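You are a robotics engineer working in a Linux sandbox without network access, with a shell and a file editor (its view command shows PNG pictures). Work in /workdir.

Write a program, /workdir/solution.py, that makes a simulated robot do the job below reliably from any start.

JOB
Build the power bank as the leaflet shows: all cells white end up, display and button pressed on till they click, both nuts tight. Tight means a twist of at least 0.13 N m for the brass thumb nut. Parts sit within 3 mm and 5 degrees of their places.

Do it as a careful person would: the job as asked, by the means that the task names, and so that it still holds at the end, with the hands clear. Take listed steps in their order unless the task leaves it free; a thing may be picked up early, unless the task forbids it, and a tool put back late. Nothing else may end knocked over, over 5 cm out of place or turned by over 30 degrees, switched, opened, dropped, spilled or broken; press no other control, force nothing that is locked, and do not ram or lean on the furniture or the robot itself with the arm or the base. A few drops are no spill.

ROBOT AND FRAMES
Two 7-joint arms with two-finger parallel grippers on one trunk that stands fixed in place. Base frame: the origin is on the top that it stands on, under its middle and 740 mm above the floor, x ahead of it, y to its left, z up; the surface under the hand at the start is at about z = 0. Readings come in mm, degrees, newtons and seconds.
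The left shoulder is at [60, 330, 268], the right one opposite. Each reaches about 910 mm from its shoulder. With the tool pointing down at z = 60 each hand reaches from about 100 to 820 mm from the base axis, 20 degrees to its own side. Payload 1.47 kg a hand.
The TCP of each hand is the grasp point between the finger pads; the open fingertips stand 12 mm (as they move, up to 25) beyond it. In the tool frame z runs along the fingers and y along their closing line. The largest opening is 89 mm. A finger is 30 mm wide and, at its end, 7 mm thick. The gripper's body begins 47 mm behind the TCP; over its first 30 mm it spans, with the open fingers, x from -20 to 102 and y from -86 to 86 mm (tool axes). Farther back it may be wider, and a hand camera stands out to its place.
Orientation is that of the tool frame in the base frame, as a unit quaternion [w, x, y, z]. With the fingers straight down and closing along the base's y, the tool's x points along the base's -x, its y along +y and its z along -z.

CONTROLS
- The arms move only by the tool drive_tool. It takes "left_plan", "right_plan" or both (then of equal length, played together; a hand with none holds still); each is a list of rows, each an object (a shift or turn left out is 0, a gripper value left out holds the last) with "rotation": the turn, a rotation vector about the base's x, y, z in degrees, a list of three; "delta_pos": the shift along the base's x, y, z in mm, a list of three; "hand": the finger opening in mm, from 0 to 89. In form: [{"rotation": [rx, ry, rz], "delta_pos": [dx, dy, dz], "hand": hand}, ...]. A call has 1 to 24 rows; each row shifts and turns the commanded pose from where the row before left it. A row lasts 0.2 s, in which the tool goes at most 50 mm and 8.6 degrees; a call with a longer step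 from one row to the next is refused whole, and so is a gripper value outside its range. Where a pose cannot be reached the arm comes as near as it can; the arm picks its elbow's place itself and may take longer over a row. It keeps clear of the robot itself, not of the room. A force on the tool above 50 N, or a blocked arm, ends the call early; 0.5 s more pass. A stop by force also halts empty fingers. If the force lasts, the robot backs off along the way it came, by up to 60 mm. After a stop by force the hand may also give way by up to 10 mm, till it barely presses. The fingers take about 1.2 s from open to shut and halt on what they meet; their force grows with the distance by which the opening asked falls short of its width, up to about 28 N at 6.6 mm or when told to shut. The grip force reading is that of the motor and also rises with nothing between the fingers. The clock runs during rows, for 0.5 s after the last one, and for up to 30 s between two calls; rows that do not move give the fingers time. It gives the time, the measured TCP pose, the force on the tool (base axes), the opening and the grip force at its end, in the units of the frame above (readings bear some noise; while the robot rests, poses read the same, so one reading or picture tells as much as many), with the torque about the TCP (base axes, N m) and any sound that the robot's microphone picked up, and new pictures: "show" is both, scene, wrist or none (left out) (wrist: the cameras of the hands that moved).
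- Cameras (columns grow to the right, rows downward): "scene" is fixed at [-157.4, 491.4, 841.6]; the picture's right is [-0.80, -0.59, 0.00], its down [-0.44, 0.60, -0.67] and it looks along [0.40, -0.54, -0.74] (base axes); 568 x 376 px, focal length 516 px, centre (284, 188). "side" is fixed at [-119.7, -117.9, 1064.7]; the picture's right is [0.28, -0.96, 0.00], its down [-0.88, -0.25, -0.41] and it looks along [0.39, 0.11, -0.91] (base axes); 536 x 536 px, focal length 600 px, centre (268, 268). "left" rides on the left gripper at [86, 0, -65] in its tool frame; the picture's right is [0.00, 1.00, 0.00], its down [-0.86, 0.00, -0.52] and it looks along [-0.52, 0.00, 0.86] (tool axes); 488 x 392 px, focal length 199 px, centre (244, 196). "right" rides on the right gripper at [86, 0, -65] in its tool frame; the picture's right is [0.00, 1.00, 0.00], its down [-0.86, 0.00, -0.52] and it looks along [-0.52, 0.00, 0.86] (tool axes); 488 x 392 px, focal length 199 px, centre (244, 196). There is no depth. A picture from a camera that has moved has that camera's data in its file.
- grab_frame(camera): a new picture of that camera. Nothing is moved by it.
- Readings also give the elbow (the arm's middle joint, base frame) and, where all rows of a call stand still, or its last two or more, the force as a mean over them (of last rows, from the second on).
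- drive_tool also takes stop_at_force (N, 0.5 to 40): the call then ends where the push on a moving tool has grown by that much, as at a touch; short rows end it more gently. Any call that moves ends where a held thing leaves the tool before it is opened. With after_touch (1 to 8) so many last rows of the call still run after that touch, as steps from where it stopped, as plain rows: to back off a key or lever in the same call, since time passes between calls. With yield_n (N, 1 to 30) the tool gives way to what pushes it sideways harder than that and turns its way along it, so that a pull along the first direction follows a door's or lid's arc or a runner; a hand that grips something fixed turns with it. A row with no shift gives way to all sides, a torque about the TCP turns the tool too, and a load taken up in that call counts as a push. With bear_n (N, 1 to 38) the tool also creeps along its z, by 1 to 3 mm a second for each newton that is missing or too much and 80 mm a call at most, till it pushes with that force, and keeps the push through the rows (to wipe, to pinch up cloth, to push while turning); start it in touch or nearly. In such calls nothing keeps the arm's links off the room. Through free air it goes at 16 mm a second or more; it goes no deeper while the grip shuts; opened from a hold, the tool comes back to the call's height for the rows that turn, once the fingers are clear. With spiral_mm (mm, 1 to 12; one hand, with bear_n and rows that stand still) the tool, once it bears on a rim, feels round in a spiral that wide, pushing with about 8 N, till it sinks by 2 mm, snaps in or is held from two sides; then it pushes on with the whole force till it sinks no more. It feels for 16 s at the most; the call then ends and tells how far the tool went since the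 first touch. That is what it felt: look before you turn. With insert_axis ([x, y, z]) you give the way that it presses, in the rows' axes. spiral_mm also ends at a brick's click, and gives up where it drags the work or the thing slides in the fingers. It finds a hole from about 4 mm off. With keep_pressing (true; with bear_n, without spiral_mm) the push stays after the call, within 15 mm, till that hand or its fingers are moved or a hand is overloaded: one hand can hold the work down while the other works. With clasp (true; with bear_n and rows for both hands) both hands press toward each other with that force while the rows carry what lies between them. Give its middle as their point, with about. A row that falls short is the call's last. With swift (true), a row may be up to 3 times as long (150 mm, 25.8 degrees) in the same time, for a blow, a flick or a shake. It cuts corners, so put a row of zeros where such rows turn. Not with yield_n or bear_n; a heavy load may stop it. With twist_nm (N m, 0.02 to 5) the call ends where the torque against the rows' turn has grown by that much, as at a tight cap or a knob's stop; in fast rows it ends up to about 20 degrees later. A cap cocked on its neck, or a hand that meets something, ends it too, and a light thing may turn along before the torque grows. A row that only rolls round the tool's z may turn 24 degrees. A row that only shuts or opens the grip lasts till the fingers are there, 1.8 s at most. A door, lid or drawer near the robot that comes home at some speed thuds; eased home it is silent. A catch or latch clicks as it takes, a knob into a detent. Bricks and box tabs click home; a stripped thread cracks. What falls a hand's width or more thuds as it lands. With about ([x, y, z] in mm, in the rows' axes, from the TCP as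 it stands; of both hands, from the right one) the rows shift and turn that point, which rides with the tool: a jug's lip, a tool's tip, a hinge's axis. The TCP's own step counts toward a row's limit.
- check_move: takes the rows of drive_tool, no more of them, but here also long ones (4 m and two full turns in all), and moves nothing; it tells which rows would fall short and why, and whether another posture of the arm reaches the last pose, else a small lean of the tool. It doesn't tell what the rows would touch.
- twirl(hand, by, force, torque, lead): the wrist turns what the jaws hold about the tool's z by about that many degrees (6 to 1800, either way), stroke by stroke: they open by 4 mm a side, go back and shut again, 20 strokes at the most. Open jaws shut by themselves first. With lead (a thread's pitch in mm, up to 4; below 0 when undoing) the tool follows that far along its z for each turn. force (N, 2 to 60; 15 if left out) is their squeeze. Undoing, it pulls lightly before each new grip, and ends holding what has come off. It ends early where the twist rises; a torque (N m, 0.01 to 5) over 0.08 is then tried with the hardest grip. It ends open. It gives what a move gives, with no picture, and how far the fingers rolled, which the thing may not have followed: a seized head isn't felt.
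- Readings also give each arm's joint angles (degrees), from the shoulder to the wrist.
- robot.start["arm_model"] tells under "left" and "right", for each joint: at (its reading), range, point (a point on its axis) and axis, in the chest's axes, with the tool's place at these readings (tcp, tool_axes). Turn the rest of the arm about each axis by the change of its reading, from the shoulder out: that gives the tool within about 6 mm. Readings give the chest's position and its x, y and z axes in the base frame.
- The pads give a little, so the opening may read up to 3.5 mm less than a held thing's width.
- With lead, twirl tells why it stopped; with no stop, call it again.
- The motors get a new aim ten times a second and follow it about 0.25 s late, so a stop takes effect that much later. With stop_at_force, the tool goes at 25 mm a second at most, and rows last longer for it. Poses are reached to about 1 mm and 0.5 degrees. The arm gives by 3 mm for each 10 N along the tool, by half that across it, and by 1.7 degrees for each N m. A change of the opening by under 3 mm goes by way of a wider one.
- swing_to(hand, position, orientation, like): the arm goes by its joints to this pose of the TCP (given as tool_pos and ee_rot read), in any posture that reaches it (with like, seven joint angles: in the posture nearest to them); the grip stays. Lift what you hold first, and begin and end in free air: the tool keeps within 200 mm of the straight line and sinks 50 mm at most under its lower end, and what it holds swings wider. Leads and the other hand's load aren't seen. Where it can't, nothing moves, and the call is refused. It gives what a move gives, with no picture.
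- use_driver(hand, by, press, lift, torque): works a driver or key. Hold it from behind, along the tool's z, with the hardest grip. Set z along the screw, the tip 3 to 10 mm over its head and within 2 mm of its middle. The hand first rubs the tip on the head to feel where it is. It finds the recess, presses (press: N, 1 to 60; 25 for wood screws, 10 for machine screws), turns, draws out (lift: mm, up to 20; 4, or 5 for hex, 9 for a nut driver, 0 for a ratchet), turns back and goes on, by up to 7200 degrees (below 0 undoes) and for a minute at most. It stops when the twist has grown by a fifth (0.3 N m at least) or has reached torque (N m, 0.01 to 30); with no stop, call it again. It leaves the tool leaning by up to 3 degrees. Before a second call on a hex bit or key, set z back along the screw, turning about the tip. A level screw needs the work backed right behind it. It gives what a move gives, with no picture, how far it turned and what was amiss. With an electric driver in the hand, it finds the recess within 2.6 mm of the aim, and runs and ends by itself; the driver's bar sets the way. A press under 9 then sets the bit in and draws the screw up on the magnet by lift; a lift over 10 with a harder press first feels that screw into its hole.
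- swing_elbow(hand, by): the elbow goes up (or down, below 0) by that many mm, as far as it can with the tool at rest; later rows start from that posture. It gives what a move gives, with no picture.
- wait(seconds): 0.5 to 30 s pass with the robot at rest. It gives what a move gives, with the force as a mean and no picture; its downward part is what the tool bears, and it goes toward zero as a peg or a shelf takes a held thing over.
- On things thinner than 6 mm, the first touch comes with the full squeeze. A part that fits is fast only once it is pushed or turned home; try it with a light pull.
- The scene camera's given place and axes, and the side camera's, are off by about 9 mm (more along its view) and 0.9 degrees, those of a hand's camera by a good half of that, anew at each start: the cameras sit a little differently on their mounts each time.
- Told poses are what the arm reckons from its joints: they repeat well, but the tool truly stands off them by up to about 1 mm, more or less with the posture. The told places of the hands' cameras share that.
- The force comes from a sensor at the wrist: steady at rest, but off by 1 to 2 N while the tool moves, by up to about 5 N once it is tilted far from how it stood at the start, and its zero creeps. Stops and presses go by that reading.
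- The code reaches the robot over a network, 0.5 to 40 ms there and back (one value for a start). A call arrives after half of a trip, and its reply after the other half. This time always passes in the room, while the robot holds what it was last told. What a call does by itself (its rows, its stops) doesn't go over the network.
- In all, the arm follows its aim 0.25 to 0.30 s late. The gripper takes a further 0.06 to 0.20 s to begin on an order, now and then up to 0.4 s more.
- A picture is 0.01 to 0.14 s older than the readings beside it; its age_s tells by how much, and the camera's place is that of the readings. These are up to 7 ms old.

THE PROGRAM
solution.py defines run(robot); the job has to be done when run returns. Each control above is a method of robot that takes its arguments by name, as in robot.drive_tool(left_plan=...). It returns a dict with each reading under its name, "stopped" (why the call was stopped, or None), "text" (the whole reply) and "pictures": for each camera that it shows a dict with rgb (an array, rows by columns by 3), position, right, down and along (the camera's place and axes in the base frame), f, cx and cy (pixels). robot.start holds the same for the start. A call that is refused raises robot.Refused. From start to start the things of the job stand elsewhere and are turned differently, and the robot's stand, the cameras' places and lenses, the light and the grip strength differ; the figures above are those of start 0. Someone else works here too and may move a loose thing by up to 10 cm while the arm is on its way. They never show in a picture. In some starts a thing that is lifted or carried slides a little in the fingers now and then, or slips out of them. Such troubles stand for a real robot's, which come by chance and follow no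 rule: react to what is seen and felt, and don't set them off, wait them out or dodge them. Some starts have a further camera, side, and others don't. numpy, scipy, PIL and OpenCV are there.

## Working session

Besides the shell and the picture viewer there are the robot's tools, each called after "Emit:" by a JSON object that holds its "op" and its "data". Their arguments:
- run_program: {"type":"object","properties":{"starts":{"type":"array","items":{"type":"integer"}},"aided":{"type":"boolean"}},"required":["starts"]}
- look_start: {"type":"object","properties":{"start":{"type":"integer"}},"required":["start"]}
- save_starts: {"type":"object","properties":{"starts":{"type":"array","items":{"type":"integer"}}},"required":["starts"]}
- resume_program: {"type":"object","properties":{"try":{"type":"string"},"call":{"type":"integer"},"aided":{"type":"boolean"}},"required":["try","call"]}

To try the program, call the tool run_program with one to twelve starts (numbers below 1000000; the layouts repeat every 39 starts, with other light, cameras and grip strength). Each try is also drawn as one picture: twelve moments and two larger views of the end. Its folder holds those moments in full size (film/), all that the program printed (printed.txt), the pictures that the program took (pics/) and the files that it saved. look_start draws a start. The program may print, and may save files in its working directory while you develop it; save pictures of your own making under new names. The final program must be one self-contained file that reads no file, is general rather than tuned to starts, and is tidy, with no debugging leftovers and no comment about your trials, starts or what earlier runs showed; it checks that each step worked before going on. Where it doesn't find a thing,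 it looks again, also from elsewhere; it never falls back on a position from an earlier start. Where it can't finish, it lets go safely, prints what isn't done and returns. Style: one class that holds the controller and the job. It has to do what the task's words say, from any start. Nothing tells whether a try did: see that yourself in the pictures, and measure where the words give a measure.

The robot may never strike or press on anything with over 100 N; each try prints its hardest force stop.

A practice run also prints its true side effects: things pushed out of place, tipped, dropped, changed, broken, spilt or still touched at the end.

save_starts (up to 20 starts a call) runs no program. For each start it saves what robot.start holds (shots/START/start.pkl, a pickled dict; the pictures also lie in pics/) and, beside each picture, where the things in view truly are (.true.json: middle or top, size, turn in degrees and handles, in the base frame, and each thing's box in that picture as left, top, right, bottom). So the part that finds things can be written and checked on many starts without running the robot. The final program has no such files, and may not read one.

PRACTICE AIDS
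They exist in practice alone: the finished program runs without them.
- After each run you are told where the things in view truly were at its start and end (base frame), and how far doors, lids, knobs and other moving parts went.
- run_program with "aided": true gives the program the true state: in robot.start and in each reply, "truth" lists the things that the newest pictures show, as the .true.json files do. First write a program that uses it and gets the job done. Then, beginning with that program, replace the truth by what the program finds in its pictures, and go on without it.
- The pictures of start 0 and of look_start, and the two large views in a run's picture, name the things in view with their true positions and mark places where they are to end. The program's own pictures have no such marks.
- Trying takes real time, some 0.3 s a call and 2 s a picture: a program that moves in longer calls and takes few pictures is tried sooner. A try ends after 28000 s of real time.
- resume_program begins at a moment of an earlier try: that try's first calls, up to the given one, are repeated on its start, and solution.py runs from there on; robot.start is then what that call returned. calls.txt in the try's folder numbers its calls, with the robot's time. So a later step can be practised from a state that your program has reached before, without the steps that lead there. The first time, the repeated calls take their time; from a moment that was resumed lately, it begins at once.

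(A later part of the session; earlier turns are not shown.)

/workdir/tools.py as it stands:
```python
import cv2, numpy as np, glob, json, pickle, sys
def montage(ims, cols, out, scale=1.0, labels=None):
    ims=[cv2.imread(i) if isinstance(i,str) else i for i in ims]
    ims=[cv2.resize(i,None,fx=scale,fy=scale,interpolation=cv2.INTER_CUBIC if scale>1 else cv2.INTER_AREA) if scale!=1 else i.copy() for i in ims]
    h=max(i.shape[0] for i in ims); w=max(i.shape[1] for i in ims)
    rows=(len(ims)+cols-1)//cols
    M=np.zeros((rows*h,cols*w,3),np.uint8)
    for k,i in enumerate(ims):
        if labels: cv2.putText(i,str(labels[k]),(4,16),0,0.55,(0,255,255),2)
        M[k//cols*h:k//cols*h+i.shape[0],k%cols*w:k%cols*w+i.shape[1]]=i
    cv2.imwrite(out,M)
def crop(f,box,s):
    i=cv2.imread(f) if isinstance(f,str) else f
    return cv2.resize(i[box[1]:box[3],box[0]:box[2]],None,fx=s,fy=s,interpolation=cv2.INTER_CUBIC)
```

View /workdir/v/a.png

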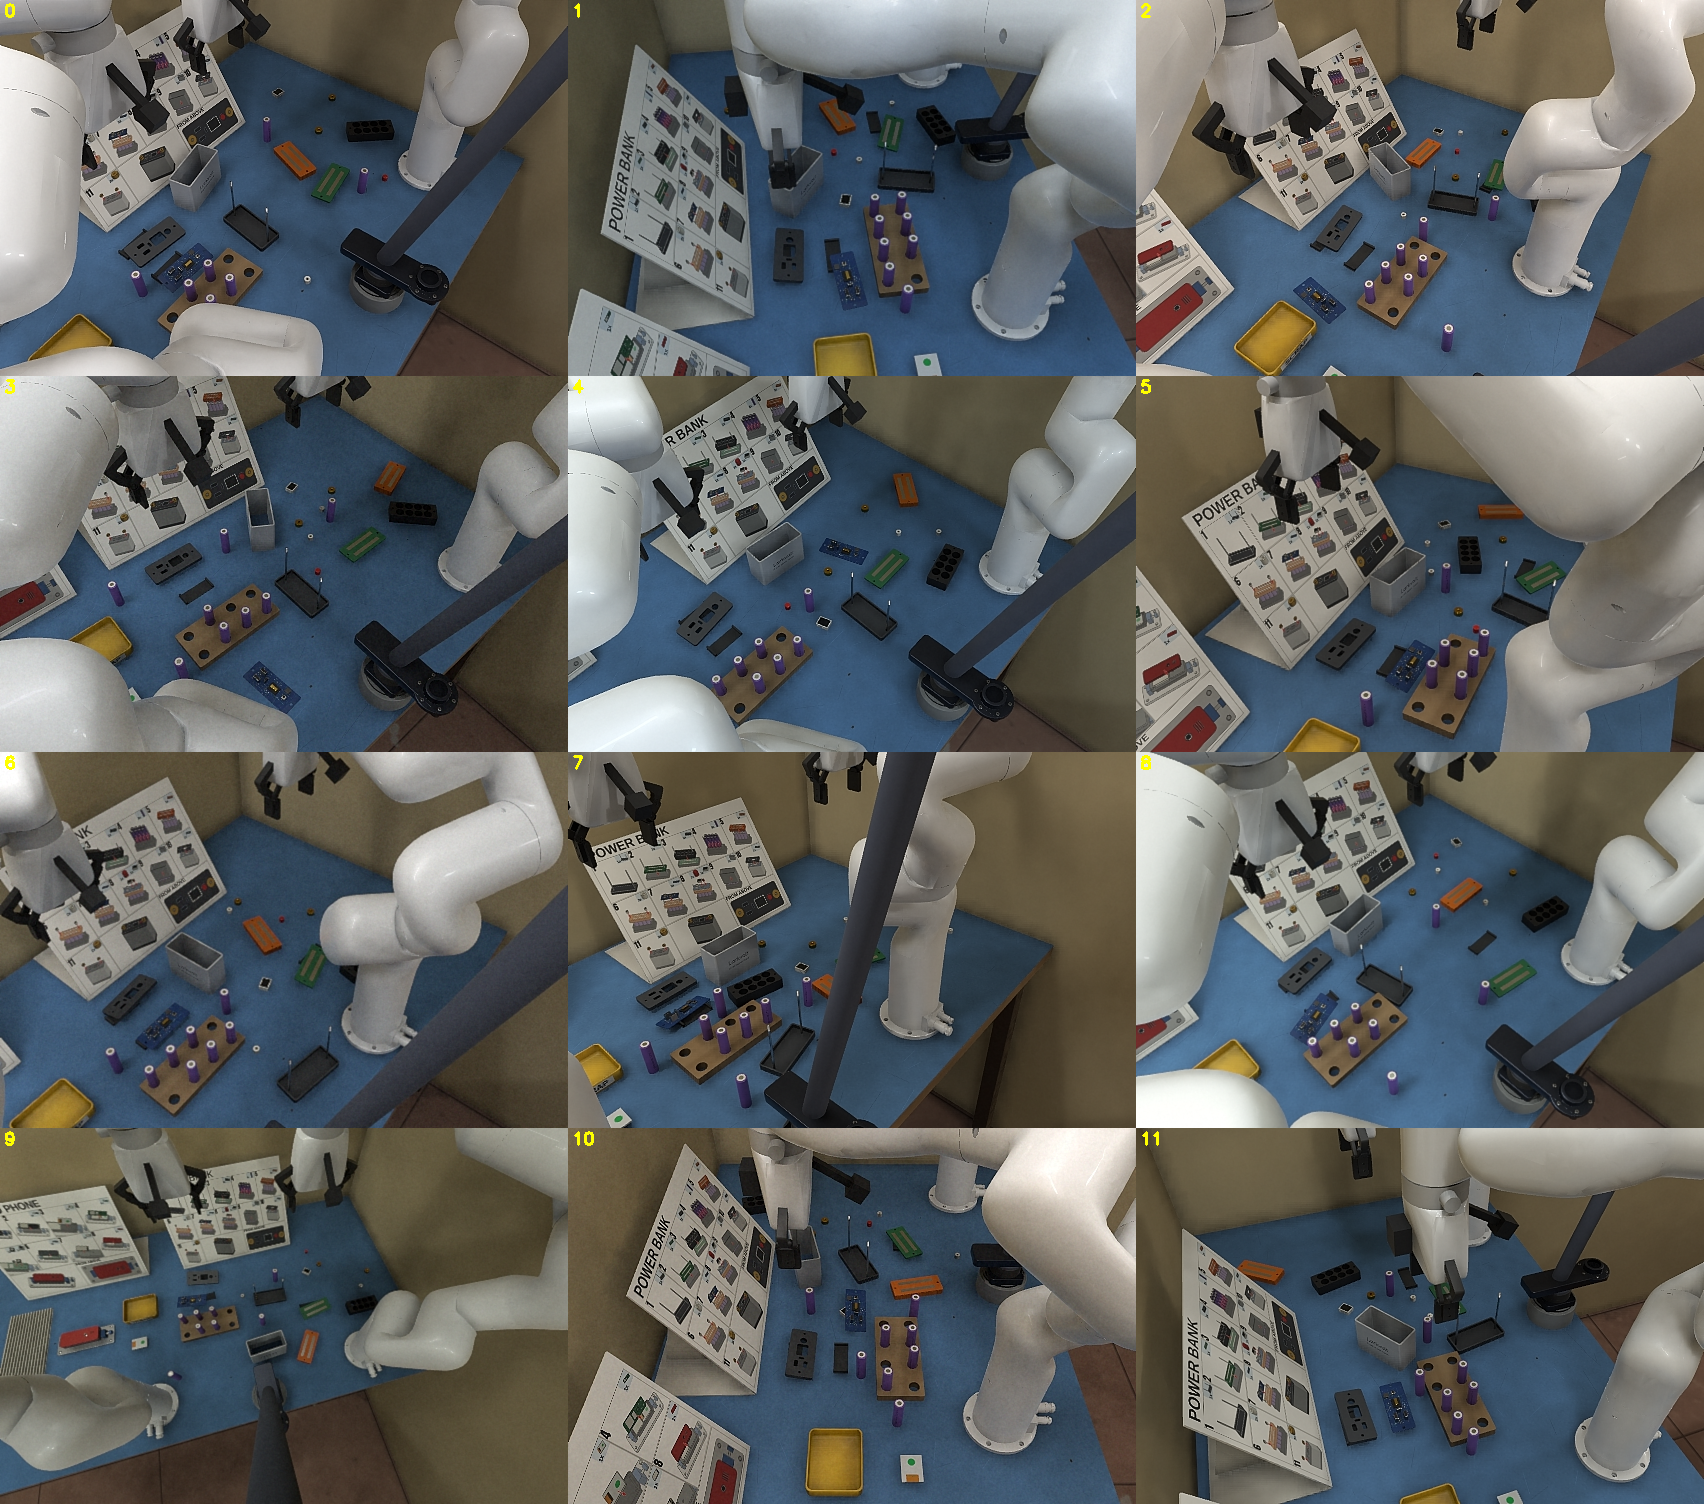

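View /workdir/v/b.png

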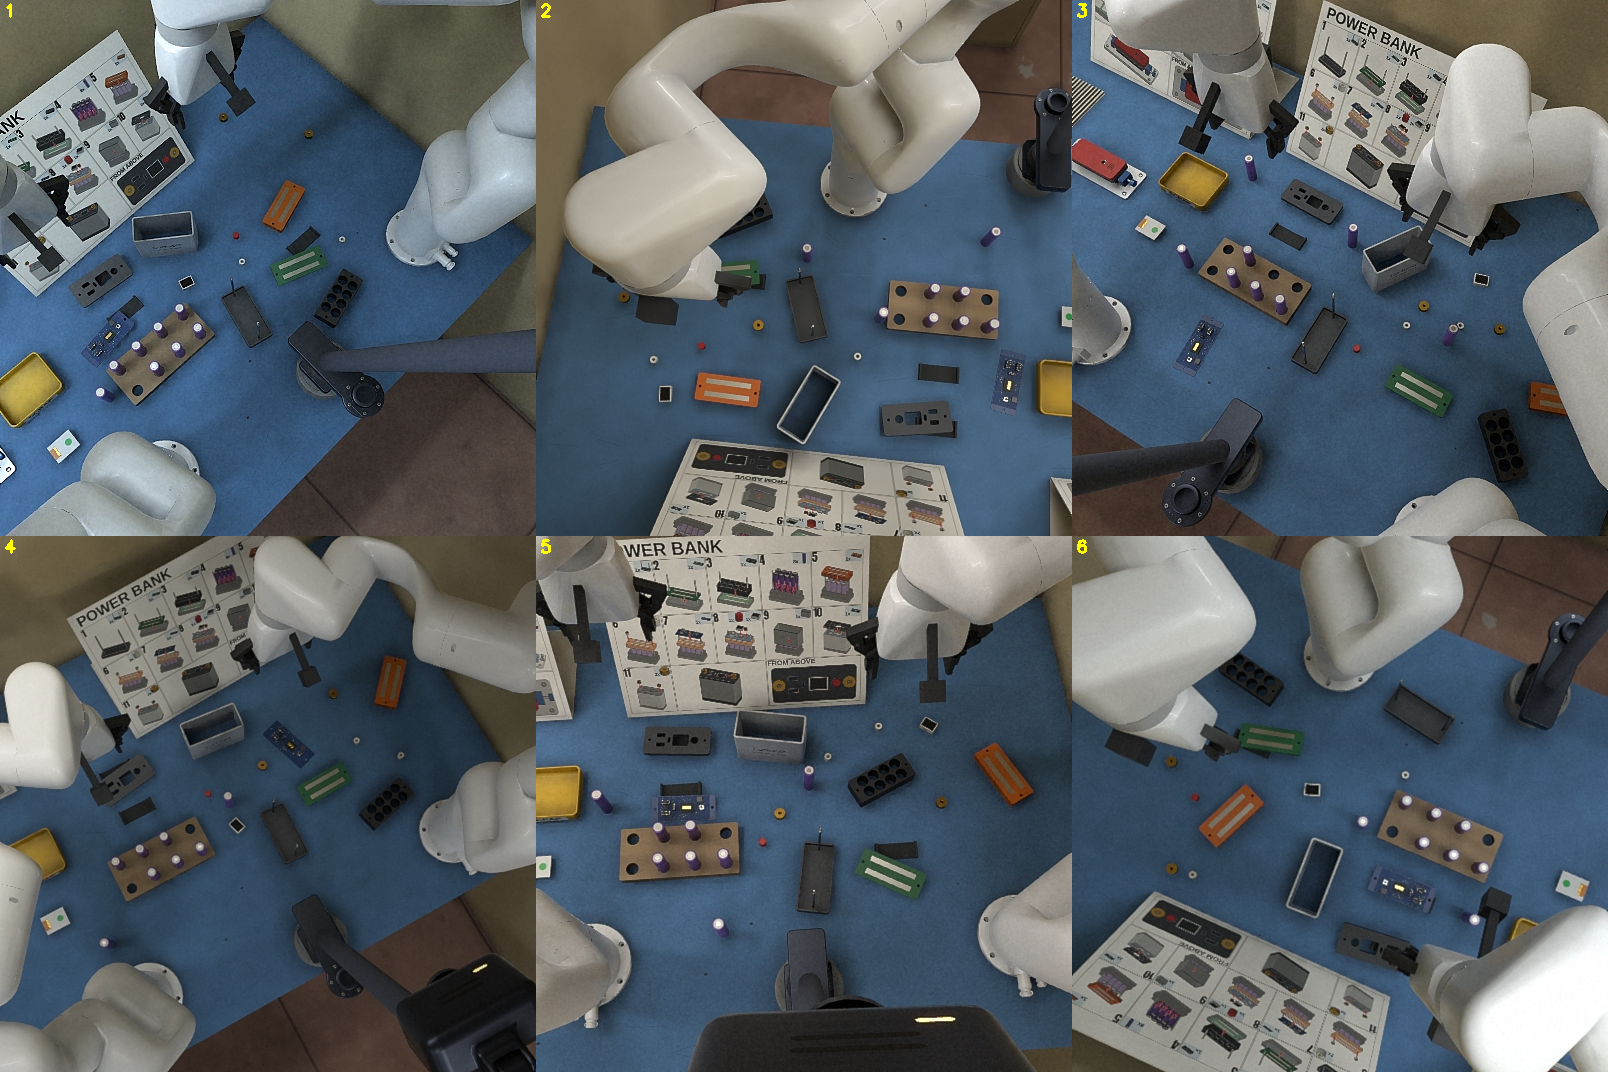

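View /workdir/v/c.png

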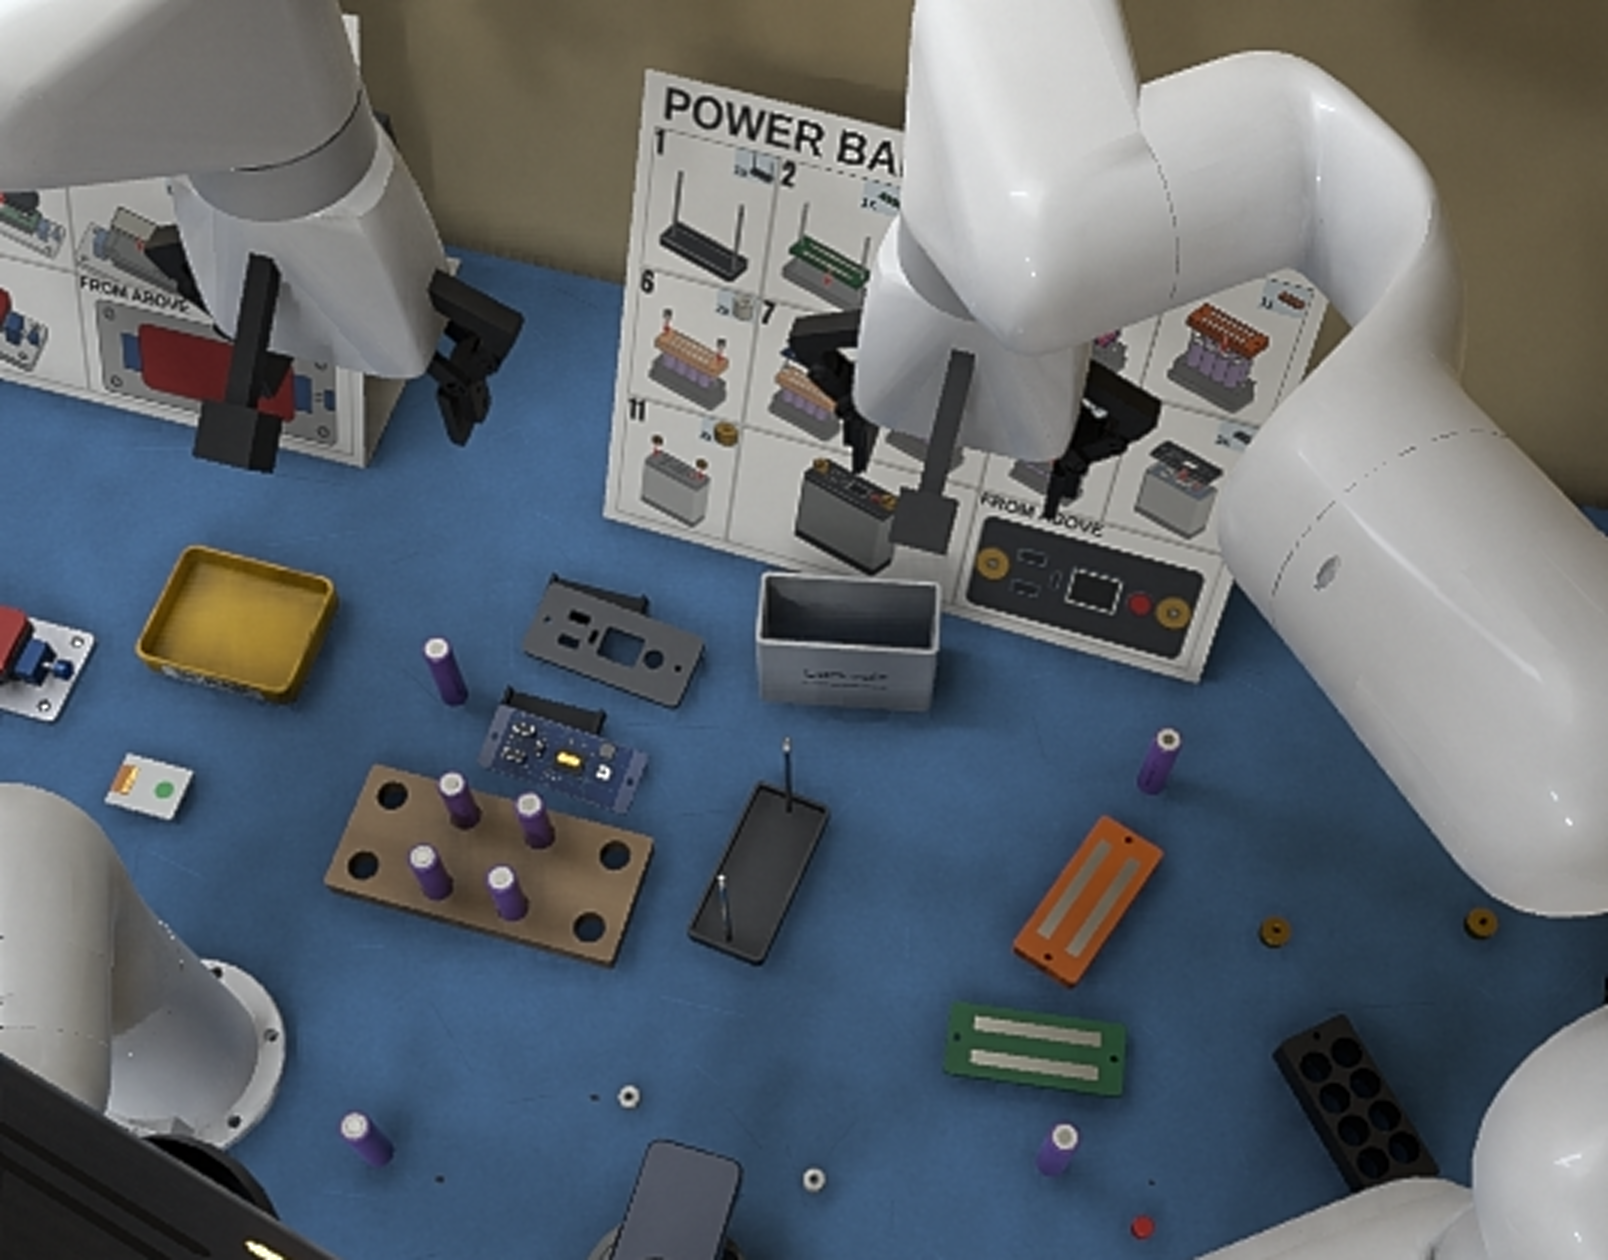

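```bash
cd /workdir; python3 -c "
import json,collections,glob
D=collections.defaultdict(list)
for s in range(39):
    seen=set()
    for f in glob.glob(f'shots/{s}/pics/*.true.json'):
        for t in json.load(open(f))['things']:
            k=(t['name'],tuple(t['centre']))
            if k in seen: continue
            seen.add(k); D[t['name']].append((s,t))
for n,L in D.items():
    print(n,len(L),{tuple(t['size']) for s,t in L})
    if n=='purple cell':
        for s in range(39): print(s,[(int(t['centre'][0]),int(t['centre'][1]))+((t['tilt'],) if t['tilt'] else ()) for q,t in L if q==s])
    else:
        print('; '.join(f\"{s}:{[int(x) for x in t['centre']]} {t['yaw']:.0f}\"+(f\" T{t['tilt']}\" if t['tilt'] else '') for s,t in L))
"
```

```text
power bank base 39 {(114.0, 52.0, 108.0)}
0:[273, 28, 54] 173; 1:[174, 30, 54] -13; 2:[301, -395, 54] 19; 3:[245, -16, 54] 1; 4:[213, -40, 54] -2; 5:[174, -24, 54] 170; 6:[102, -168, 54] 80; 7:[178, -112, 54] -74; 8:[333, 23, 54] 11; 9:[329, -81, 54] -93; 10:[307, -73, 54] 115; 11:[181, 13, 54] -171; 12:[134, 103, 54] -112; 13:[228, -87, 54] -169; 14:[174, -208, 54] 93; 15:[278, -39, 54] -4; 16:[137, -167, 54] 100; 17:[220, -10, 54] -160; 18:[284, -481, 54] -147; 19:[173, -352, 54] 102; 20:[217, -37, 54] 165; 21:[259, -363, 54] -35; 22:[300, -46, 54] -109; 23:[333, -63, 54] -102; 24:[133, -106, 54] -7; 25:[72, -92, 54] 178; 26:[249, -91, 54] 176; 27:[223, -99, 54] 116; 28:[353, -5, 54] 158; 29:[84, -125, 54] -83; 30:[189, -48, 54] -147; 31:[378, -299, 54] -28; 32:[202, -10, 54] -87; 33:[281, -21, 54] 63; 34:[343, -40, 54] -93; 35:[249, -32, 54] -96; 36:[408, -63, 54] 1; 37:[234, -237, 54] -112; 38:[300, -69, 54] -102
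green contact plate 39 {(107.0, 45.0, 5.0)}
0:[207, -165, 11] -82; 1:[179, -114, 7] -110 T11; 2:[255, -538, 11] -79; 3:[251, -206, 11] -89; 4:[260, -158, 11] -88; 5:[171, -143, 8] -119 T13; 6:[242, -380, 9] -76 T17; 7:[249, -399, 11] -113; 8:[155, -177, 3] -100; 9:[241, -223, 10] -79 T13; 10:[198, -143, 11] -67; 11:[197, -111, 3] -85; 12:[316, -195, 3] -85; 13:[231, -243, 7] -85 T12; 14:[286, -207, 8] -66 T5; 15:[147, -148, 3] -89; 16:[274, -229, 10] -119 T7; 17:[164, -169, 3] -90; 18:[219, -637, 3] -83; 19:[294, -416, 7] -57 T5; 20:[98, -129, 3] -108; 21:[219, -571, 11] -60; 22:[164, -138, 3] -97; 23:[361, -231, 3] -83; 24:[256, -267, 11] -90; 25:[295, -362, 3] -106; 26:[251, -225, 11] -98; 27:[131, -174, 3] -95; 28:[165, -148, 7] -62 T4; 29:[315, -307, 7] -123 T5; 30:[222, -191, 7] -86 T9; 31:[271, -353, 8] -84 T6; 32:[199, -158, 11] -87; 33:[352, -236, 3] -81; 34:[177, -216, 3] -120; 35:[297, -191, 7] -104 T4; 36:[159, -146, 3] -93; 37:[318, -457, 3] -110; 38:[216, -173, 10] -89 T8
black cell holder 39 {(107.0, 45.0, 24.0)}
0:[221, -356, 12] -139; 1:[78, -120, 12] 104; 2:[143, -530, 12] -62; 3:[240, -362, 12] -137; 4:[167, -244, 12] 103; 5:[333, -146, 12] -64; 6:[158, -453, 12] 79; 7:[352, -183, 12] -102; 8:[206, -368, 12] -101; 9:[210, -384, 12] -90; 10:[546, -290, 12] 15; 11:[419, -252, 12] -166; 12:[400, -143, 12] 93; 13:[80, -140, 12] -117; 14:[157, -43, 12] 132; 15:[238, -337, 12] 160; 16:[428, -231, 12] 100; 17:[55, -147, 12] 146; 18:[105, -697, 12] -29; 19:[133, -487, 12] 153; 20:[292, -173, 12] -84; 21:[-24, -591, 12] -111; 22:[356, -180, 12] -4; 23:[435, -80, 12] 53; 24:[296, -392, 12] -34; 25:[352, -187, 12] -39; 26:[235, -369, 12] -116; 27:[271, -495, 12] -29; 28:[301, -318, 12] 91; 29:[308, -189, 12] 6; 30:[263, -355, 12] 148; 31:[331, -539, 12] -81; 32:[376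, -334, 12] -78; 33:[271, -434, 12] -172; 34:[354, -217, 12] -127; 35:[390, -236, 12] -114; 36:[394, -362, 12] 175; 37:[339, -309, 12] -93; 38:[257, -413, 12] 11
purple cell 312 {(18.0, 18.0, 65.0)}
0 [(341, 260), (255, 217), (255, 167), (404, -197), (41, 196), (205, 217), (205, 167), (145, -190)]
1 [(255, 268), (255, 217), (255, 168), (255, 117), (234, 313), (205, 217), (205, 168), (205, 117)]
2 [(305, -83), (305, -133), (305, -183), (304, -266), (145, -84), (255, -133), (255, -183), (207, -403)]
3 [(467, 275), (305, 167), (439, 30), (357, -208), (248, 268), (255, 167), (255, 117), (255, 67)]
4 [(305, 268), (305, 217), (305, 168), (317, 26), (181, 350), (255, 217), (255, 168), (255, 117)]
5 [(317, 315), (255, 217), (255, 167), (335, -24), (98, 127), (205, 217), (205, 167), (205, 117)]
6 [(305, 17), (305, -33), (305, -83), (313, -183), (385, 34), (255, -33), (255, -83), (255, -133)]
7 [(326, 70), (305, -33), (347, -93), (241, -226), (147, 11), (255, -33), (255, -83), (255, -133)]
8 [(305, 218), (305, 167), (305, 118), (371, -174), (157, 163), (255, 167), (255, 118), (162, -90)]
9 [(305, 218), (305, 167), (305, 118), (394, -117), (126, 261), (255, 167), (255, 118), (237, -33)]
10 [(255, 268), (301, 232), (255, 168), (405, 70), (239, 333), (205, 217), (205, 168), (193, 88)]
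11 [(305, 217), (305, 167), (337, 110), (313, -170), (292, 255), (255, 167), (255, 117), (280, -11)]
12 [(305, 267), (305, 217), (305, 167), (304, 62), (196, 239), (255, 217), (255, 167), (255, 117)]
13 [(305, 218), (305, 167), (305, 118), (401, -100), (246, 280), (255, 167), (255, 118), (255, 67)]
14 [(344, 254), (305, 167), (305, 118), (374, 65), (202, 316), (255, 167), (255, 118), (253, -56)]
15 [(305, 217), (305, 167), (305, 117), (342, 108), (163, 208), (255, 167), (255, 117), (125, 27)]
16 [(305, 218), (305, 167), (388, 129), (212, -35), (263, 275), (255, 167), (255, 118), (319, -141)]
17 [(215, 326), (255, 217), (255, 167), (243, 83), (163, 205), (205, 217), (205, 167), (205, 117)]
18 [(305, -182), (305, -233), (305, -282), (362, -340), (139, -252), (255, -233), (255, -282), (145, -400)]
19 [(305, 18), (305, -33), (305, -82), (450, -145), (131, 42), (255, -33), (255, -82), (255, -133)]
20 [(261, 350), (255, 217), (255, 167), (291, 143), (182, 324), (205, 217), (205, 167), (170, 76)]
21 [(255, -132), (255, -183), (255, -232), (291, -454), (263, -35), (205, -183), (205, -232), (92, -451)]
22 [(305, 217), (305, 167), (305, 117), (408, -84), (196, 176), (255, 167), (255, 117), (120, -51)]
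23 [(305, 217), (305, 167), (305, 117), (352, 61), (151, 195), (255, 167), (255, 117), (255, 67)]
24 [(305, 167), (305, 117), (367, 46), (243, -74), (173, 237), (255, 117), (255, 67), (149, -9)]
25 [(305, 117), (305, 67), (305, 17), (314, -101), (121, 115), (255, 67), (255, 17), (255, -33)]
26 [(361, 249), (305, 167), (383, 122), (360, 48), (192, 209), (255, 167), (224, 81), (284, 12)]
27 [(255, 167), (255, 117), (287, 78), (359, -201), (257, 256), (205, 117), (205, 67), (148, -8)]
28 [(255, 267), (255, 217), (255, 167), (456, 12), (137, 211), (205, 217), (205, 167), (205, 117)]
29 [(214, 73), (305, 67), (305, 17), (305, -119), (269, 163), (255, 67), (255, 17), (296, -81)]
30 [(349, 166), (305, 167), (334, 114), (370, -3), (151, 270), (255, 167), (255, 118), (322, -8)]
31 [(324, 56), (305, -33), (305, -82), (305, -133), (154, 38), (255, -33), (255, -82), (255, -133)]
32 [(474, 311), (255, 217), (255, 167), (281, 16), (264, 380), (205, 217), (205, 167), (146, 148)]
33 [(305, 218), (305, 167), (392, 126), (437, 45), (177, 284), (255, 167), (255, 118), (197, -145)]
34 [(437, 280), (305, 167), (305, 117), (479, 38), (217, 261), (255, 167), (255, 117), (255, 67)]
35 [(305, 217), (349, 192), (305, 117), (399, -109), (255, 217), (339, 155), (255, 117), (179, 45)]
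36 [(255, 267), (255, 217), (255, 167), (255, 117), (256, 354), (205, 217), (205, 167), (205, 117)]
37 [(305, 18), (305, -33), (305, -82), (408, -242), (132, 121), (255, -33), (255, -82), (255, -133)]
38 [(334, 244), (255, 167), (255, 117), (366, 4), (41, 198), (205, 167), (205, 117), (205, 67)]
orange cell cap 39 {(107.0, 45.0, 14.0)}
0:[310, -176, 7] 161; 1:[292, -183, 7] -71; 2:[454, -513, 7] -91; 3:[358, -419, 7] 110; 4:[384, -383, 7] -42; 5:[331, -353, 7] -153; 6:[385, -387, 7] 157; 7:[216, -284, 7] 174; 8:[390, -285, 7] 90; 9:[116, -157, 7] -33; 10:[180, 3, 7] -169; 11:[584, -335, 7] -37; 12:[361, -417, 7] -44; 13:[405, -248, 7] -38; 14:[442, -117, 7] 0; 15:[370, -354, 7] 82; 16:[309, -38, 7] 26; 17:[404, -172, 7] -70; 18:[352, -667, 7] -55; 19:[307, -570, 7] 74; 20:[419, -140, 7] -85; 21:[9, -461, 7] 81; 22:[464, -275, 7] -86; 23:[573, -377, 7] -111; 24:[431, -361, 7] -123; 25:[442, -313, 7] 19; 26:[383, -153, 7] 15; 27:[20, -152, 7] -68; 28:[317, -152, 7] -101; 29:[221, -489, 7] 179; 30:[402, -204, 7] 145; 31:[150, -443, 7] 32; 32:[248, -365, 7] -54; 33:[437, -439, 7] 121; 34:[443, -421, 7] 119; 35:[617, -329, 7] 180; 36:[217, -22, 7] 46; 37:[577, -552, 7] 63; 38:[335, -196, 7] -32
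white spacer 78 {(12.0, 12.0, 10.0)}
0:[112, 61, 5] -139; 0:[95, -59, 5] 71; 1:[159, -215, 5] 158; 1:[261, -38, 5] 45; 2:[417, -647, 5] 146; 2:[375, -299, 5] -175; 3:[344, -134, 5] -70; 3:[392, -216, 5] 24; 4:[239, -322, 5] 69; 4:[309, -259, 5] -154; 5:[436, -153, 5] -25; 5:[384, -60, 5] 11; 6:[499, -406, 5] 71; 6:[208, -149, 5] 30; 7:[160, -635, 5] -84; 7:[388, -509, 5] 6; 8:[490, -308, 5] 23; 8:[333, -306, 5] 14; 9:[358, 13, 5] -86; 9:[288, -413, 5] 129; 10:[78, -101, 5] 7; 10:[252, -257, 5] 91; 11:[253, -70, 5] -12; 11:[270, -137, 5] -68; 12:[71, -96, 5] 15; 12:[560, -235, 5] -49; 13:[309, -299, 5] 126; 13:[225, -325, 5] -2; 14:[466, -185, 5] 82; 14:[457, -227, 5] 166; 15:[405, 21, 5] 163; 15:[386, -19, 5] -130; 16:[495, -301, 5] 80; 16:[197, 14, 5] -148; 17:[320, -156, 5] -168; 17:[336, -291, 5] -106; 18:[178, -521, 5] -150; 18:[326, -761, 5] 62; 19:[281, -295, 5] -107; 19:[402, -514, 5] 114; 20:[108, -246, 5] -39; 20:[218, -249, 5] -25; 21:[363, -633, 5] 176; 21:[138, -469, 5] -148; 22:[210, -296, 5] 68; 22:[439, -171, 5] 147; 23:[497, -360, 5] -113; 23:[443, -165, 5] -103; 24:[199, -238, 5] 110; 24:[425, -241, 5] 177; 25:[328, -261, 5] -102; 25:[121, -157, 5] 88; 26:[399, -55, 5] 107; 26:[347, -49, 5] 32; 27:[126, -66, 5] -42; 27:[167, -390, 5] -115; 28:[274, 64, 5] 158; 28:[417, -172, 5] -12; 29:[283, -424, 5] 11; 29:[354, -474, 5] 95; 30:[430, -86, 5] 98; 30:[317, -249, 5] -114; 31:[238, -210, 5] -16; 31:[170, -298, 5] 83; 32:[474, -234, 5] -40; 32:[203, -268, 5] -16; 33:[167, -220, 5] 40; 33:[268, -300, 5] 160; 34:[242, -117, 5] -49; 34:[261, -53, 5] 95; 35:[500, -388, 5] 156; 35:[40, -244, 5] -94; 36:[388, -268, 5] 26; 36:[150, -311, 5] -101; 37:[164, -552, 5] 174; 37:[396, -381, 5] -156; 38:[154, -171, 5] 57; 38:[393, -58, 5] -171
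blue control board 39 {(106.0, 43.0, 14.0)}
0:[312, 174, 12] -94 T12; 1:[321, 249, 13] -83 T6; 2:[392, -38, 7] -9; 3:[130, 160, 7] -174; 4:[369, -137, 7] -162; 5:[306, 187, 11] -92 T12; 6:[385, -81, 15] -89; 7:[409, -46, 14] -83 T15; 8:[371, 173, 14] -73 T19; 9:[385, 192, 13] -102 T6; 10:[311, 74, 16] -90 T10; 11:[388, 130, 15] -92; 12:[379, 274, 11] -61 T4; 13:[367, 177, 13] -98 T16; 14:[112, 118, 7] 60; 15:[386, 218, 12] 82 T5; 16:[95, -2, 7] -86; 17:[338, 151, 14] 118 T7; 18:[457, -484, 7] 59; 19:[388, -69, 15] -92; 20:[357, 183, 14] -89 T20; 21:[333, -216, 15] -97; 22:[376, 194, 13] -81 T7; 23:[360, 163, 12] -97 T13; 24:[324, -106, 7] -115; 25:[242, -121, 7] 98; 26:[197, 2, 7] 23; 27:[344, 210, 7] -166; 28:[328, 276, 11] 75 T4; 29:[431, 148, 7] 172; 30:[404, 192, 13] -96 T7; 31:[371, -121, 12] 97 T5; 32:[94, -42, 7] 103; 33:[97, 134, 7] -83; 34:[138, -40, 7] 46; 35:[152, 190, 7] -41; 36:[77, 187, 7] 145; 37:[387, -112, 13] 129 T6; 38:[335, 87, 13] 63 T6
silver case 39 {(114.0, 52.0, 80.0)}
0:[429, 14, 40] -78; 1:[393, 38, 40] 54; 2:[465, -374, 40] 154; 3:[433, -62, 40] -33; 4:[452, -11, 40] -95; 5:[411, 34, 40] 80; 6:[423, -217, 40] -178; 7:[448, -201, 40] -90; 8:[474, -30, 40] -83; 9:[139, -26, 40] 94; 10:[423, -57, 40] -77; 11:[368, -11, 40] -55; 12:[432, 10, 40] 138; 13:[452, 1, 40] 61; 14:[452, -39, 40] 165; 15:[468, -163, 40] 76; 16:[440, -33, 40] -92; 17:[379, -5, 40] -36; 18:[116, -536, 40] 102; 19:[462, -273, 40] 130; 20:[390, -2, 40] -87; 21:[407, -332, 40] 177; 22:[445, 1, 40] -10; 23:[215, -82, 40] 37; 24:[444, -82, 40] 106; 25:[467, -108, 40] 72; 26:[466, -40, 40] -88; 27:[388, -60, 40] 86; 28:[142, 27, 40] -161; 29:[491, -188, 40] -82; 30:[343, -98, 40] -5; 31:[488, -344, 40] -96; 32:[435, -33, 40] 88; 33:[443, -64, 40] 113; 34:[474, -67, 40] 92; 35:[440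, 2, 40] 100; 36:[370, 56, 40] 148; 37:[487, -198, 40] 88; 38:[144, -64, 40] -176
```

```bash
cd /workdir; python3 -c "
import pickle,numpy as np
for s in range(39):
    S=pickle.load(open(f'shots/{s}/start.pkl','rb'))
    P=S['pictures']
    print(s,S['left_tool_pos'],S['right_tool_pos'],S['left_ee_rot'],S['chest position'],[ (P[c]['f'],P[c]['rgb'].shape[:2]) for c in ('left','scene','side')],P['scene']['position'],P['side']['position'])
"
```

```text
0 [321.7, 222.9, 374.9] [388.3, -49.6, 327.6] [0.0, 0.001, 1.0, 0.0] [-0.1, -0.2, 267.9] [(199.4, (392, 488)), (516.5, (376, 568)), (599.5, (536, 536))] [-157.4  491.4  841.6] [-119.7 -117.9 1064.7]
1 [405.9, 221.4, 292.1] [381.2, -88.8, 352.5] [-0.001, 0.001, 1.0, 0.002] [0.1, 0.2, 268.0] [(199.4, (392, 488)), (516.5, (376, 568)), (570.5, (536, 536))] [385.5 728.4 775.5] [ -74.1  202.7 1045.7]
2 [390.8, -26.4, 367.5] [352.5, -534.8, 342.1] [0.0, 0.0, 1.0, 0.0] [-0.1, -0.0, 268.0] [(199.4, (392, 488)), (426.4, (376, 568)), (586.9, (536, 536))] [  7.4 252.1 706.9] [ 489.8 -367.7 1029.4]
3 [356.1, 162.1, 335.6] [366.2, -138.3, 326.7] [0.0, 0.001, 1.0, 0.0] [0.1, -0.1, 267.9] [(199.4, (392, 488)), (482.3, (376, 568)), (614.0, (536, 536))] [-144.7  387.6  817.7] [ -47.1 -222.7 1019. ]
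4 [413.7, 207.5, 317.3] [438.9, -147.6, 290.5] [0.0, 0.0, 1.0, 0.0] [-0.0, -0.1, 267.9] [(199.4, (392, 488)), (516.5, (376, 568)), (736.3, (536, 536))] [-137.4  413.   899.7] [ -22.9  124.7 1429.2]
5 [437.3, 228.6, 320.3] [360.4, -153.2, 319.4] [0.0, 0.0, 1.0, 0.0] [0.0, -0.2, 268.0] [(199.4, (392, 488)), (515.1, (376, 568)), (661.2, (536, 536))] [ 45.8 705.9 665.1] [-106.4   14.1 1033.9]
6 [462.5, -22.6, 305.1] [330.1, -410.5, 367.6] [0.0, 0.0, 1.0, 0.0] [-0.0, -0.3, 268.0] [(199.4, (392, 488)), (516.5, (376, 568)), (631.4, (536, 536))] [-146.4  228.5  856.6] [ 403.4 -182.9 1049.1]
7 [391.3, -10.4, 373.3] [330.8, -428.0, 366.6] [0.0, 0.0, 1.0, 0.0] [0.0, 0.0, 267.9] [(199.4, (392, 488)), (496.6, (376, 568)), (499.3, (536, 536))] [-323.9  287.1  673.2] [ 275.7 -109.3 1106.6]
8 [364.2, 142.9, 386.3] [359.9, -154.6, 382.6] [0.002, 0.002, 1.0, -0.002] [-0.0, -0.1, 268.1] [(199.4, (392, 488)), (479.2, (376, 568)), (736.3, (536, 536))] [-118.4  361.5  835. ] [ 404.1 -319.8 1422.2]
9 [379.2, 99.0, 390.0] [336.0, -200.9, 384.4] [0.001, 0.0, 1.0, 0.001] [0.1, 0.0, 268.1] [(199.4, (392, 488)), (245.6, (376, 568)), (573.9, (536, 536))] [-96.2 -16.8 774.3] [ 144.1 -105.2 1068.8]
10 [403.0, 228.0, 330.3] [439.5, -145.3, 296.0] [0.0, 0.0, 1.0, 0.0] [-0.0, 0.2, 268.0] [(199.4, (392, 488)), (516.5, (376, 568)), (736.3, (536, 536))] [317.9 784.6 797.1] [-130.7   43.  1121.4]
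11 [343.8, 187.5, 339.8] [370.0, -130.0, 373.0] [0.0, 0.0, 1.0, 0.0] [-0.0, -0.1, 268.0] [(199.4, (392, 488)), (516.5, (376, 568)), (649.5, (536, 536))] [523.4 646.8 799.4] [   2.4 -169.5 1108.1]
12 [331.2, 209.0, 349.3] [461.7, -28.2, 363.7] [0.0, 0.0, 1.0, 0.0] [-0.1, -0.1, 268.0] [(199.4, (392, 488)), (516.5, (376, 568)), (736.3, (536, 536))] [-167.5  378.8  936.2] [-194.4  -21.1 1424.2]
13 [372.0, 122.6, 316.1] [348.7, -178.3, 353.3] [0.0, 0.0, 1.0, 0.0] [0.1, -0.1, 267.8] [(199.4, (392, 488)), (290.8, (376, 568)), (650.6, (536, 536))] [-93.6  -9.3 775.1] [ -12.5  -68.3 1026.6]
14 [380.6, 92.6, 335.3] [337.8, -197.9, 376.8] [0.0, 0.0, 1.0, 0.0] [0.1, 0.2, 268.0] [(199.4, (392, 488)), (507.4, (376, 568)), (562.7, (536, 536))] [522.7 598.8 815.2] [ -73.6  108.5 1077.2]
15 [362.0, 148.3, 312.1] [363.4, -145.0, 341.0] [0.0, 0.001, 1.0, 0.0] [0.1, -0.1, 268.1] [(199.4, (392, 488)), (493.1, (376, 568)), (736.3, (536, 536))] [-90.6 292.  873.1] [ 313.1 -161.5 1395.4]
16 [456.1, 77.2, 376.4] [320.0, -225.4, 381.5] [0.0, 0.001, 1.0, 0.0] [-0.1, -0.0, 267.8] [(199.4, (392, 488)), (516.5, (376, 568)), (583.5, (536, 536))] [481.  540.1 815.4] [  33.5    9.3 1076.6]
17 [343.7, 188.4, 387.4] [431.8, -166.3, 300.2] [0.0, -0.001, 1.0, -0.002] [0.1, 0.0, 267.9] [(199.4, (392, 488)), (464.0, (376, 568)), (645.9, (536, 536))] [264.1 717.3 736.2] [ -28.6  -51.8 1051.4]
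18 [317.9, -38.4, 394.0] [69.0, -730.5, 325.6] [0.0, 0.0, 1.0, -0.001] [-0.0, -0.1, 267.9] [(199.4, (392, 488)), (396.9, (376, 568)), (554.5, (536, 536))] [550.9 111.2 825.7] [  70.9 -630.3 1024.3]
19 [319.1, -32.7, 394.6] [361.4, -414.8, 315.5] [0.001, -0.001, 1.0, -0.001] [0.0, -0.0, 268.1] [(199.4, (392, 488)), (213.7, (376, 568)), (564.4, (536, 536))] [-93.9 -30.4 780.2] [ 249.7 -188.2 1058.7]
20 [409.3, 215.6, 325.7] [362.1, -150.0, 384.9] [0.0, 0.0, 1.0, 0.0] [-0.1, -0.0, 267.9] [(199.4, (392, 488)), (406.5, (376, 568)), (582.5, (536, 536))] [-220.2 -360.2  981.1] [ 289.3   46.  1156.1]
21 [319.6, -26.9, 394.3] [67.7, -730.5, 353.9] [0.0, -0.001, 1.0, 0.0] [0.1, -0.1, 268.0] [(199.4, (392, 488)), (355.2, (376, 568)), (736.3, (536, 536))] [555.8  57.  850.3] [ -65.4   19.4 1306. ]
22 [373.7, 116.8, 381.4] [333.6, -204.2, 361.2] [0.001, 0.001, 1.0, 0.001] [-0.1, -0.1, 268.1] [(199.4, (392, 488)), (516.5, (376, 568)), (680.3, (536, 536))] [540.  865.2 960.8] [ 105.   -10.7 1079.4]
23 [363.8, 145.1, 323.1] [333.5, -205.8, 362.9] [0.0, 0.0, 1.0, 0.0] [-0.0, -0.0, 267.9] [(199.4, (392, 488)), (237.9, (376, 568)), (736.3, (536, 536))] [-88.6  -7.6 779.4] [ 330.5 -290.9 1449.1]
24 [381.1, 90.9, 380.9] [331.3, -209.5, 391.5] [-0.001, -0.003, 1.0, -0.002] [-0.1, 0.1, 268.1] [(199.4, (392, 488)), (496.7, (376, 568)), (647.7, (536, 536))] [268.5 651.4 795.8] [ -33.8  107.3 1099.6]
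25 [508.1, 18.9, 313.8] [363.6, -286.5, 355.9] [-0.001, 0.002, 1.0, 0.0] [0.2, -0.1, 268.1] [(199.4, (392, 488)), (475.5, (376, 568)), (736.3, (536, 536))] [-279.6  247.8  799.7] [-239.2 -287.9 1348. ]
26 [344.8, 185.3, 367.1] [440.2, -142.7, 289.5] [0.002, 0.001, 1.0, 0.002] [-0.1, -0.0, 267.9] [(199.4, (392, 488)), (516.5, (376, 568)), (514.2, (536, 536))] [135.9 651.3 637.3] [ 103.6    2.5 1046.8]
27 [378.9, 99.3, 385.2] [358.6, -157.1, 336.9] [0.001, 0.0, 1.0, 0.0] [-0.0, 0.0, 268.2] [(199.4, (392, 488)), (286.4, (376, 568)), (660.6, (536, 536))] [-99.2 -12.2 771.3] [ 124.4  -38.5 1098.5]
28 [373.4, 273.2, 320.1] [387.1, -62.2, 317.7] [0.001, 0.001, 1.0, 0.0] [-0.1, -0.0, 268.0] [(199.4, (392, 488)), (489.1, (376, 568)), (736.3, (536, 536))] [-138.1  335.8  868.2] [-194.  -148.7 1308.3]
29 [516.5, 25.0, 286.2] [359.3, -394.9, 327.3] [0.0, 0.0, 1.0, 0.0] [-0.1, 0.1, 267.9] [(199.4, (392, 488)), (508.9, (376, 568)), (700.2, (536, 536))] [-157.5  230.7  922.9] [ 161.6    8.9 1433.4]
30 [360.6, 153.6, 315.1] [342.9, -189.2, 378.1] [0.0, 0.0, 1.0, 0.0] [-0.1, -0.0, 267.8] [(199.4, (392, 488)), (476.7, (376, 568)), (660.7, (536, 536))] [405.7 647.2 693.6] [ -55.5    6.5 1041. ]
31 [318.3, -35.6, 393.3] [419.2, -458.8, 348.4] [-0.001, 0.001, 1.0, 0.0] [-0.2, -0.1, 268.0] [(199.4, (392, 488)), (516.5, (376, 568)), (705.7, (536, 536))] [601.1 183.6 860.3] [ 125.2 -234.5 1054.6]
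32 [411.5, 212.0, 313.2] [373.7, -117.3, 344.1] [0.0, -0.001, 1.0, -0.003] [0.0, -0.2, 268.2] [(199.4, (392, 488)), (412.6, (376, 568)), (562.5, (536, 536))] [260.5 772.  626.4] [ -79.6 -148.1 1035.4]
33 [374.2, 115.5, 340.1] [351.6, -172.1, 362.5] [0.0, 0.0, 1.0, 0.0] [-0.0, -0.0, 268.1] [(199.4, (392, 488)), (465.0, (376, 568)), (557.9, (536, 536))] [233.4 718.8 670.9] [-254.3  387.3  846. ]
34 [366.8, 136.4, 391.5] [370.5, -125.9, 322.7] [0.0, 0.001, 1.0, 0.0] [-0.0, 0.1, 268.0] [(199.4, (392, 488)), (516.5, (376, 568)), (726.1, (536, 536))] [-133.   357.1  897.9] [  69.8 -264.9 1445.5]
35 [432.9, 162.5, 288.3] [402.5, -229.7, 285.0] [-0.001, -0.001, 1.0, 0.0] [-0.1, -0.1, 268.0] [(199.4, (392, 488)), (486.3, (376, 568)), (621.0, (536, 536))] [562.5 646.8 707.1] [  50.6   76.3 1055.5]
36 [363.8, 145.2, 329.9] [353.6, -168.2, 348.1] [0.0, 0.0, 1.0, 0.0] [-0.0, 0.1, 268.1] [(199.4, (392, 488)), (516.5, (376, 568)), (736.3, (536, 536))] [478.5 939.6 985.5] [-178.3  160.  1372.5]
37 [462.1, -15.8, 340.4] [365.0, -433.9, 368.2] [-0.001, 0.0, 1.0, -0.002] [-0.0, -0.1, 268.0] [(199.4, (392, 488)), (408.8, (376, 568)), (544.1, (536, 536))] [-30.3 297.9 972.1] [ 595.6 -468.8 1101.8]
38 [440.1, 143.4, 295.1] [350.5, -175.3, 371.2] [0.0, 0.0, 1.0, 0.0] [0.1, 0.0, 267.9] [(199.4, (392, 488)), (438.1, (376, 568)), (636.6, (536, 536))] [321.2 661.7 613.6] [  28.2  -92.5 1057.1]
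```

```bash
cd /workdir; python3 -c "
from tools import *
L=[18,21,19,31,37,9]
montage([f'shots/{s}/pics/000_side.png' for s in L],3,'v/b.png',labels=L)
"
```

```text
(no output)
```

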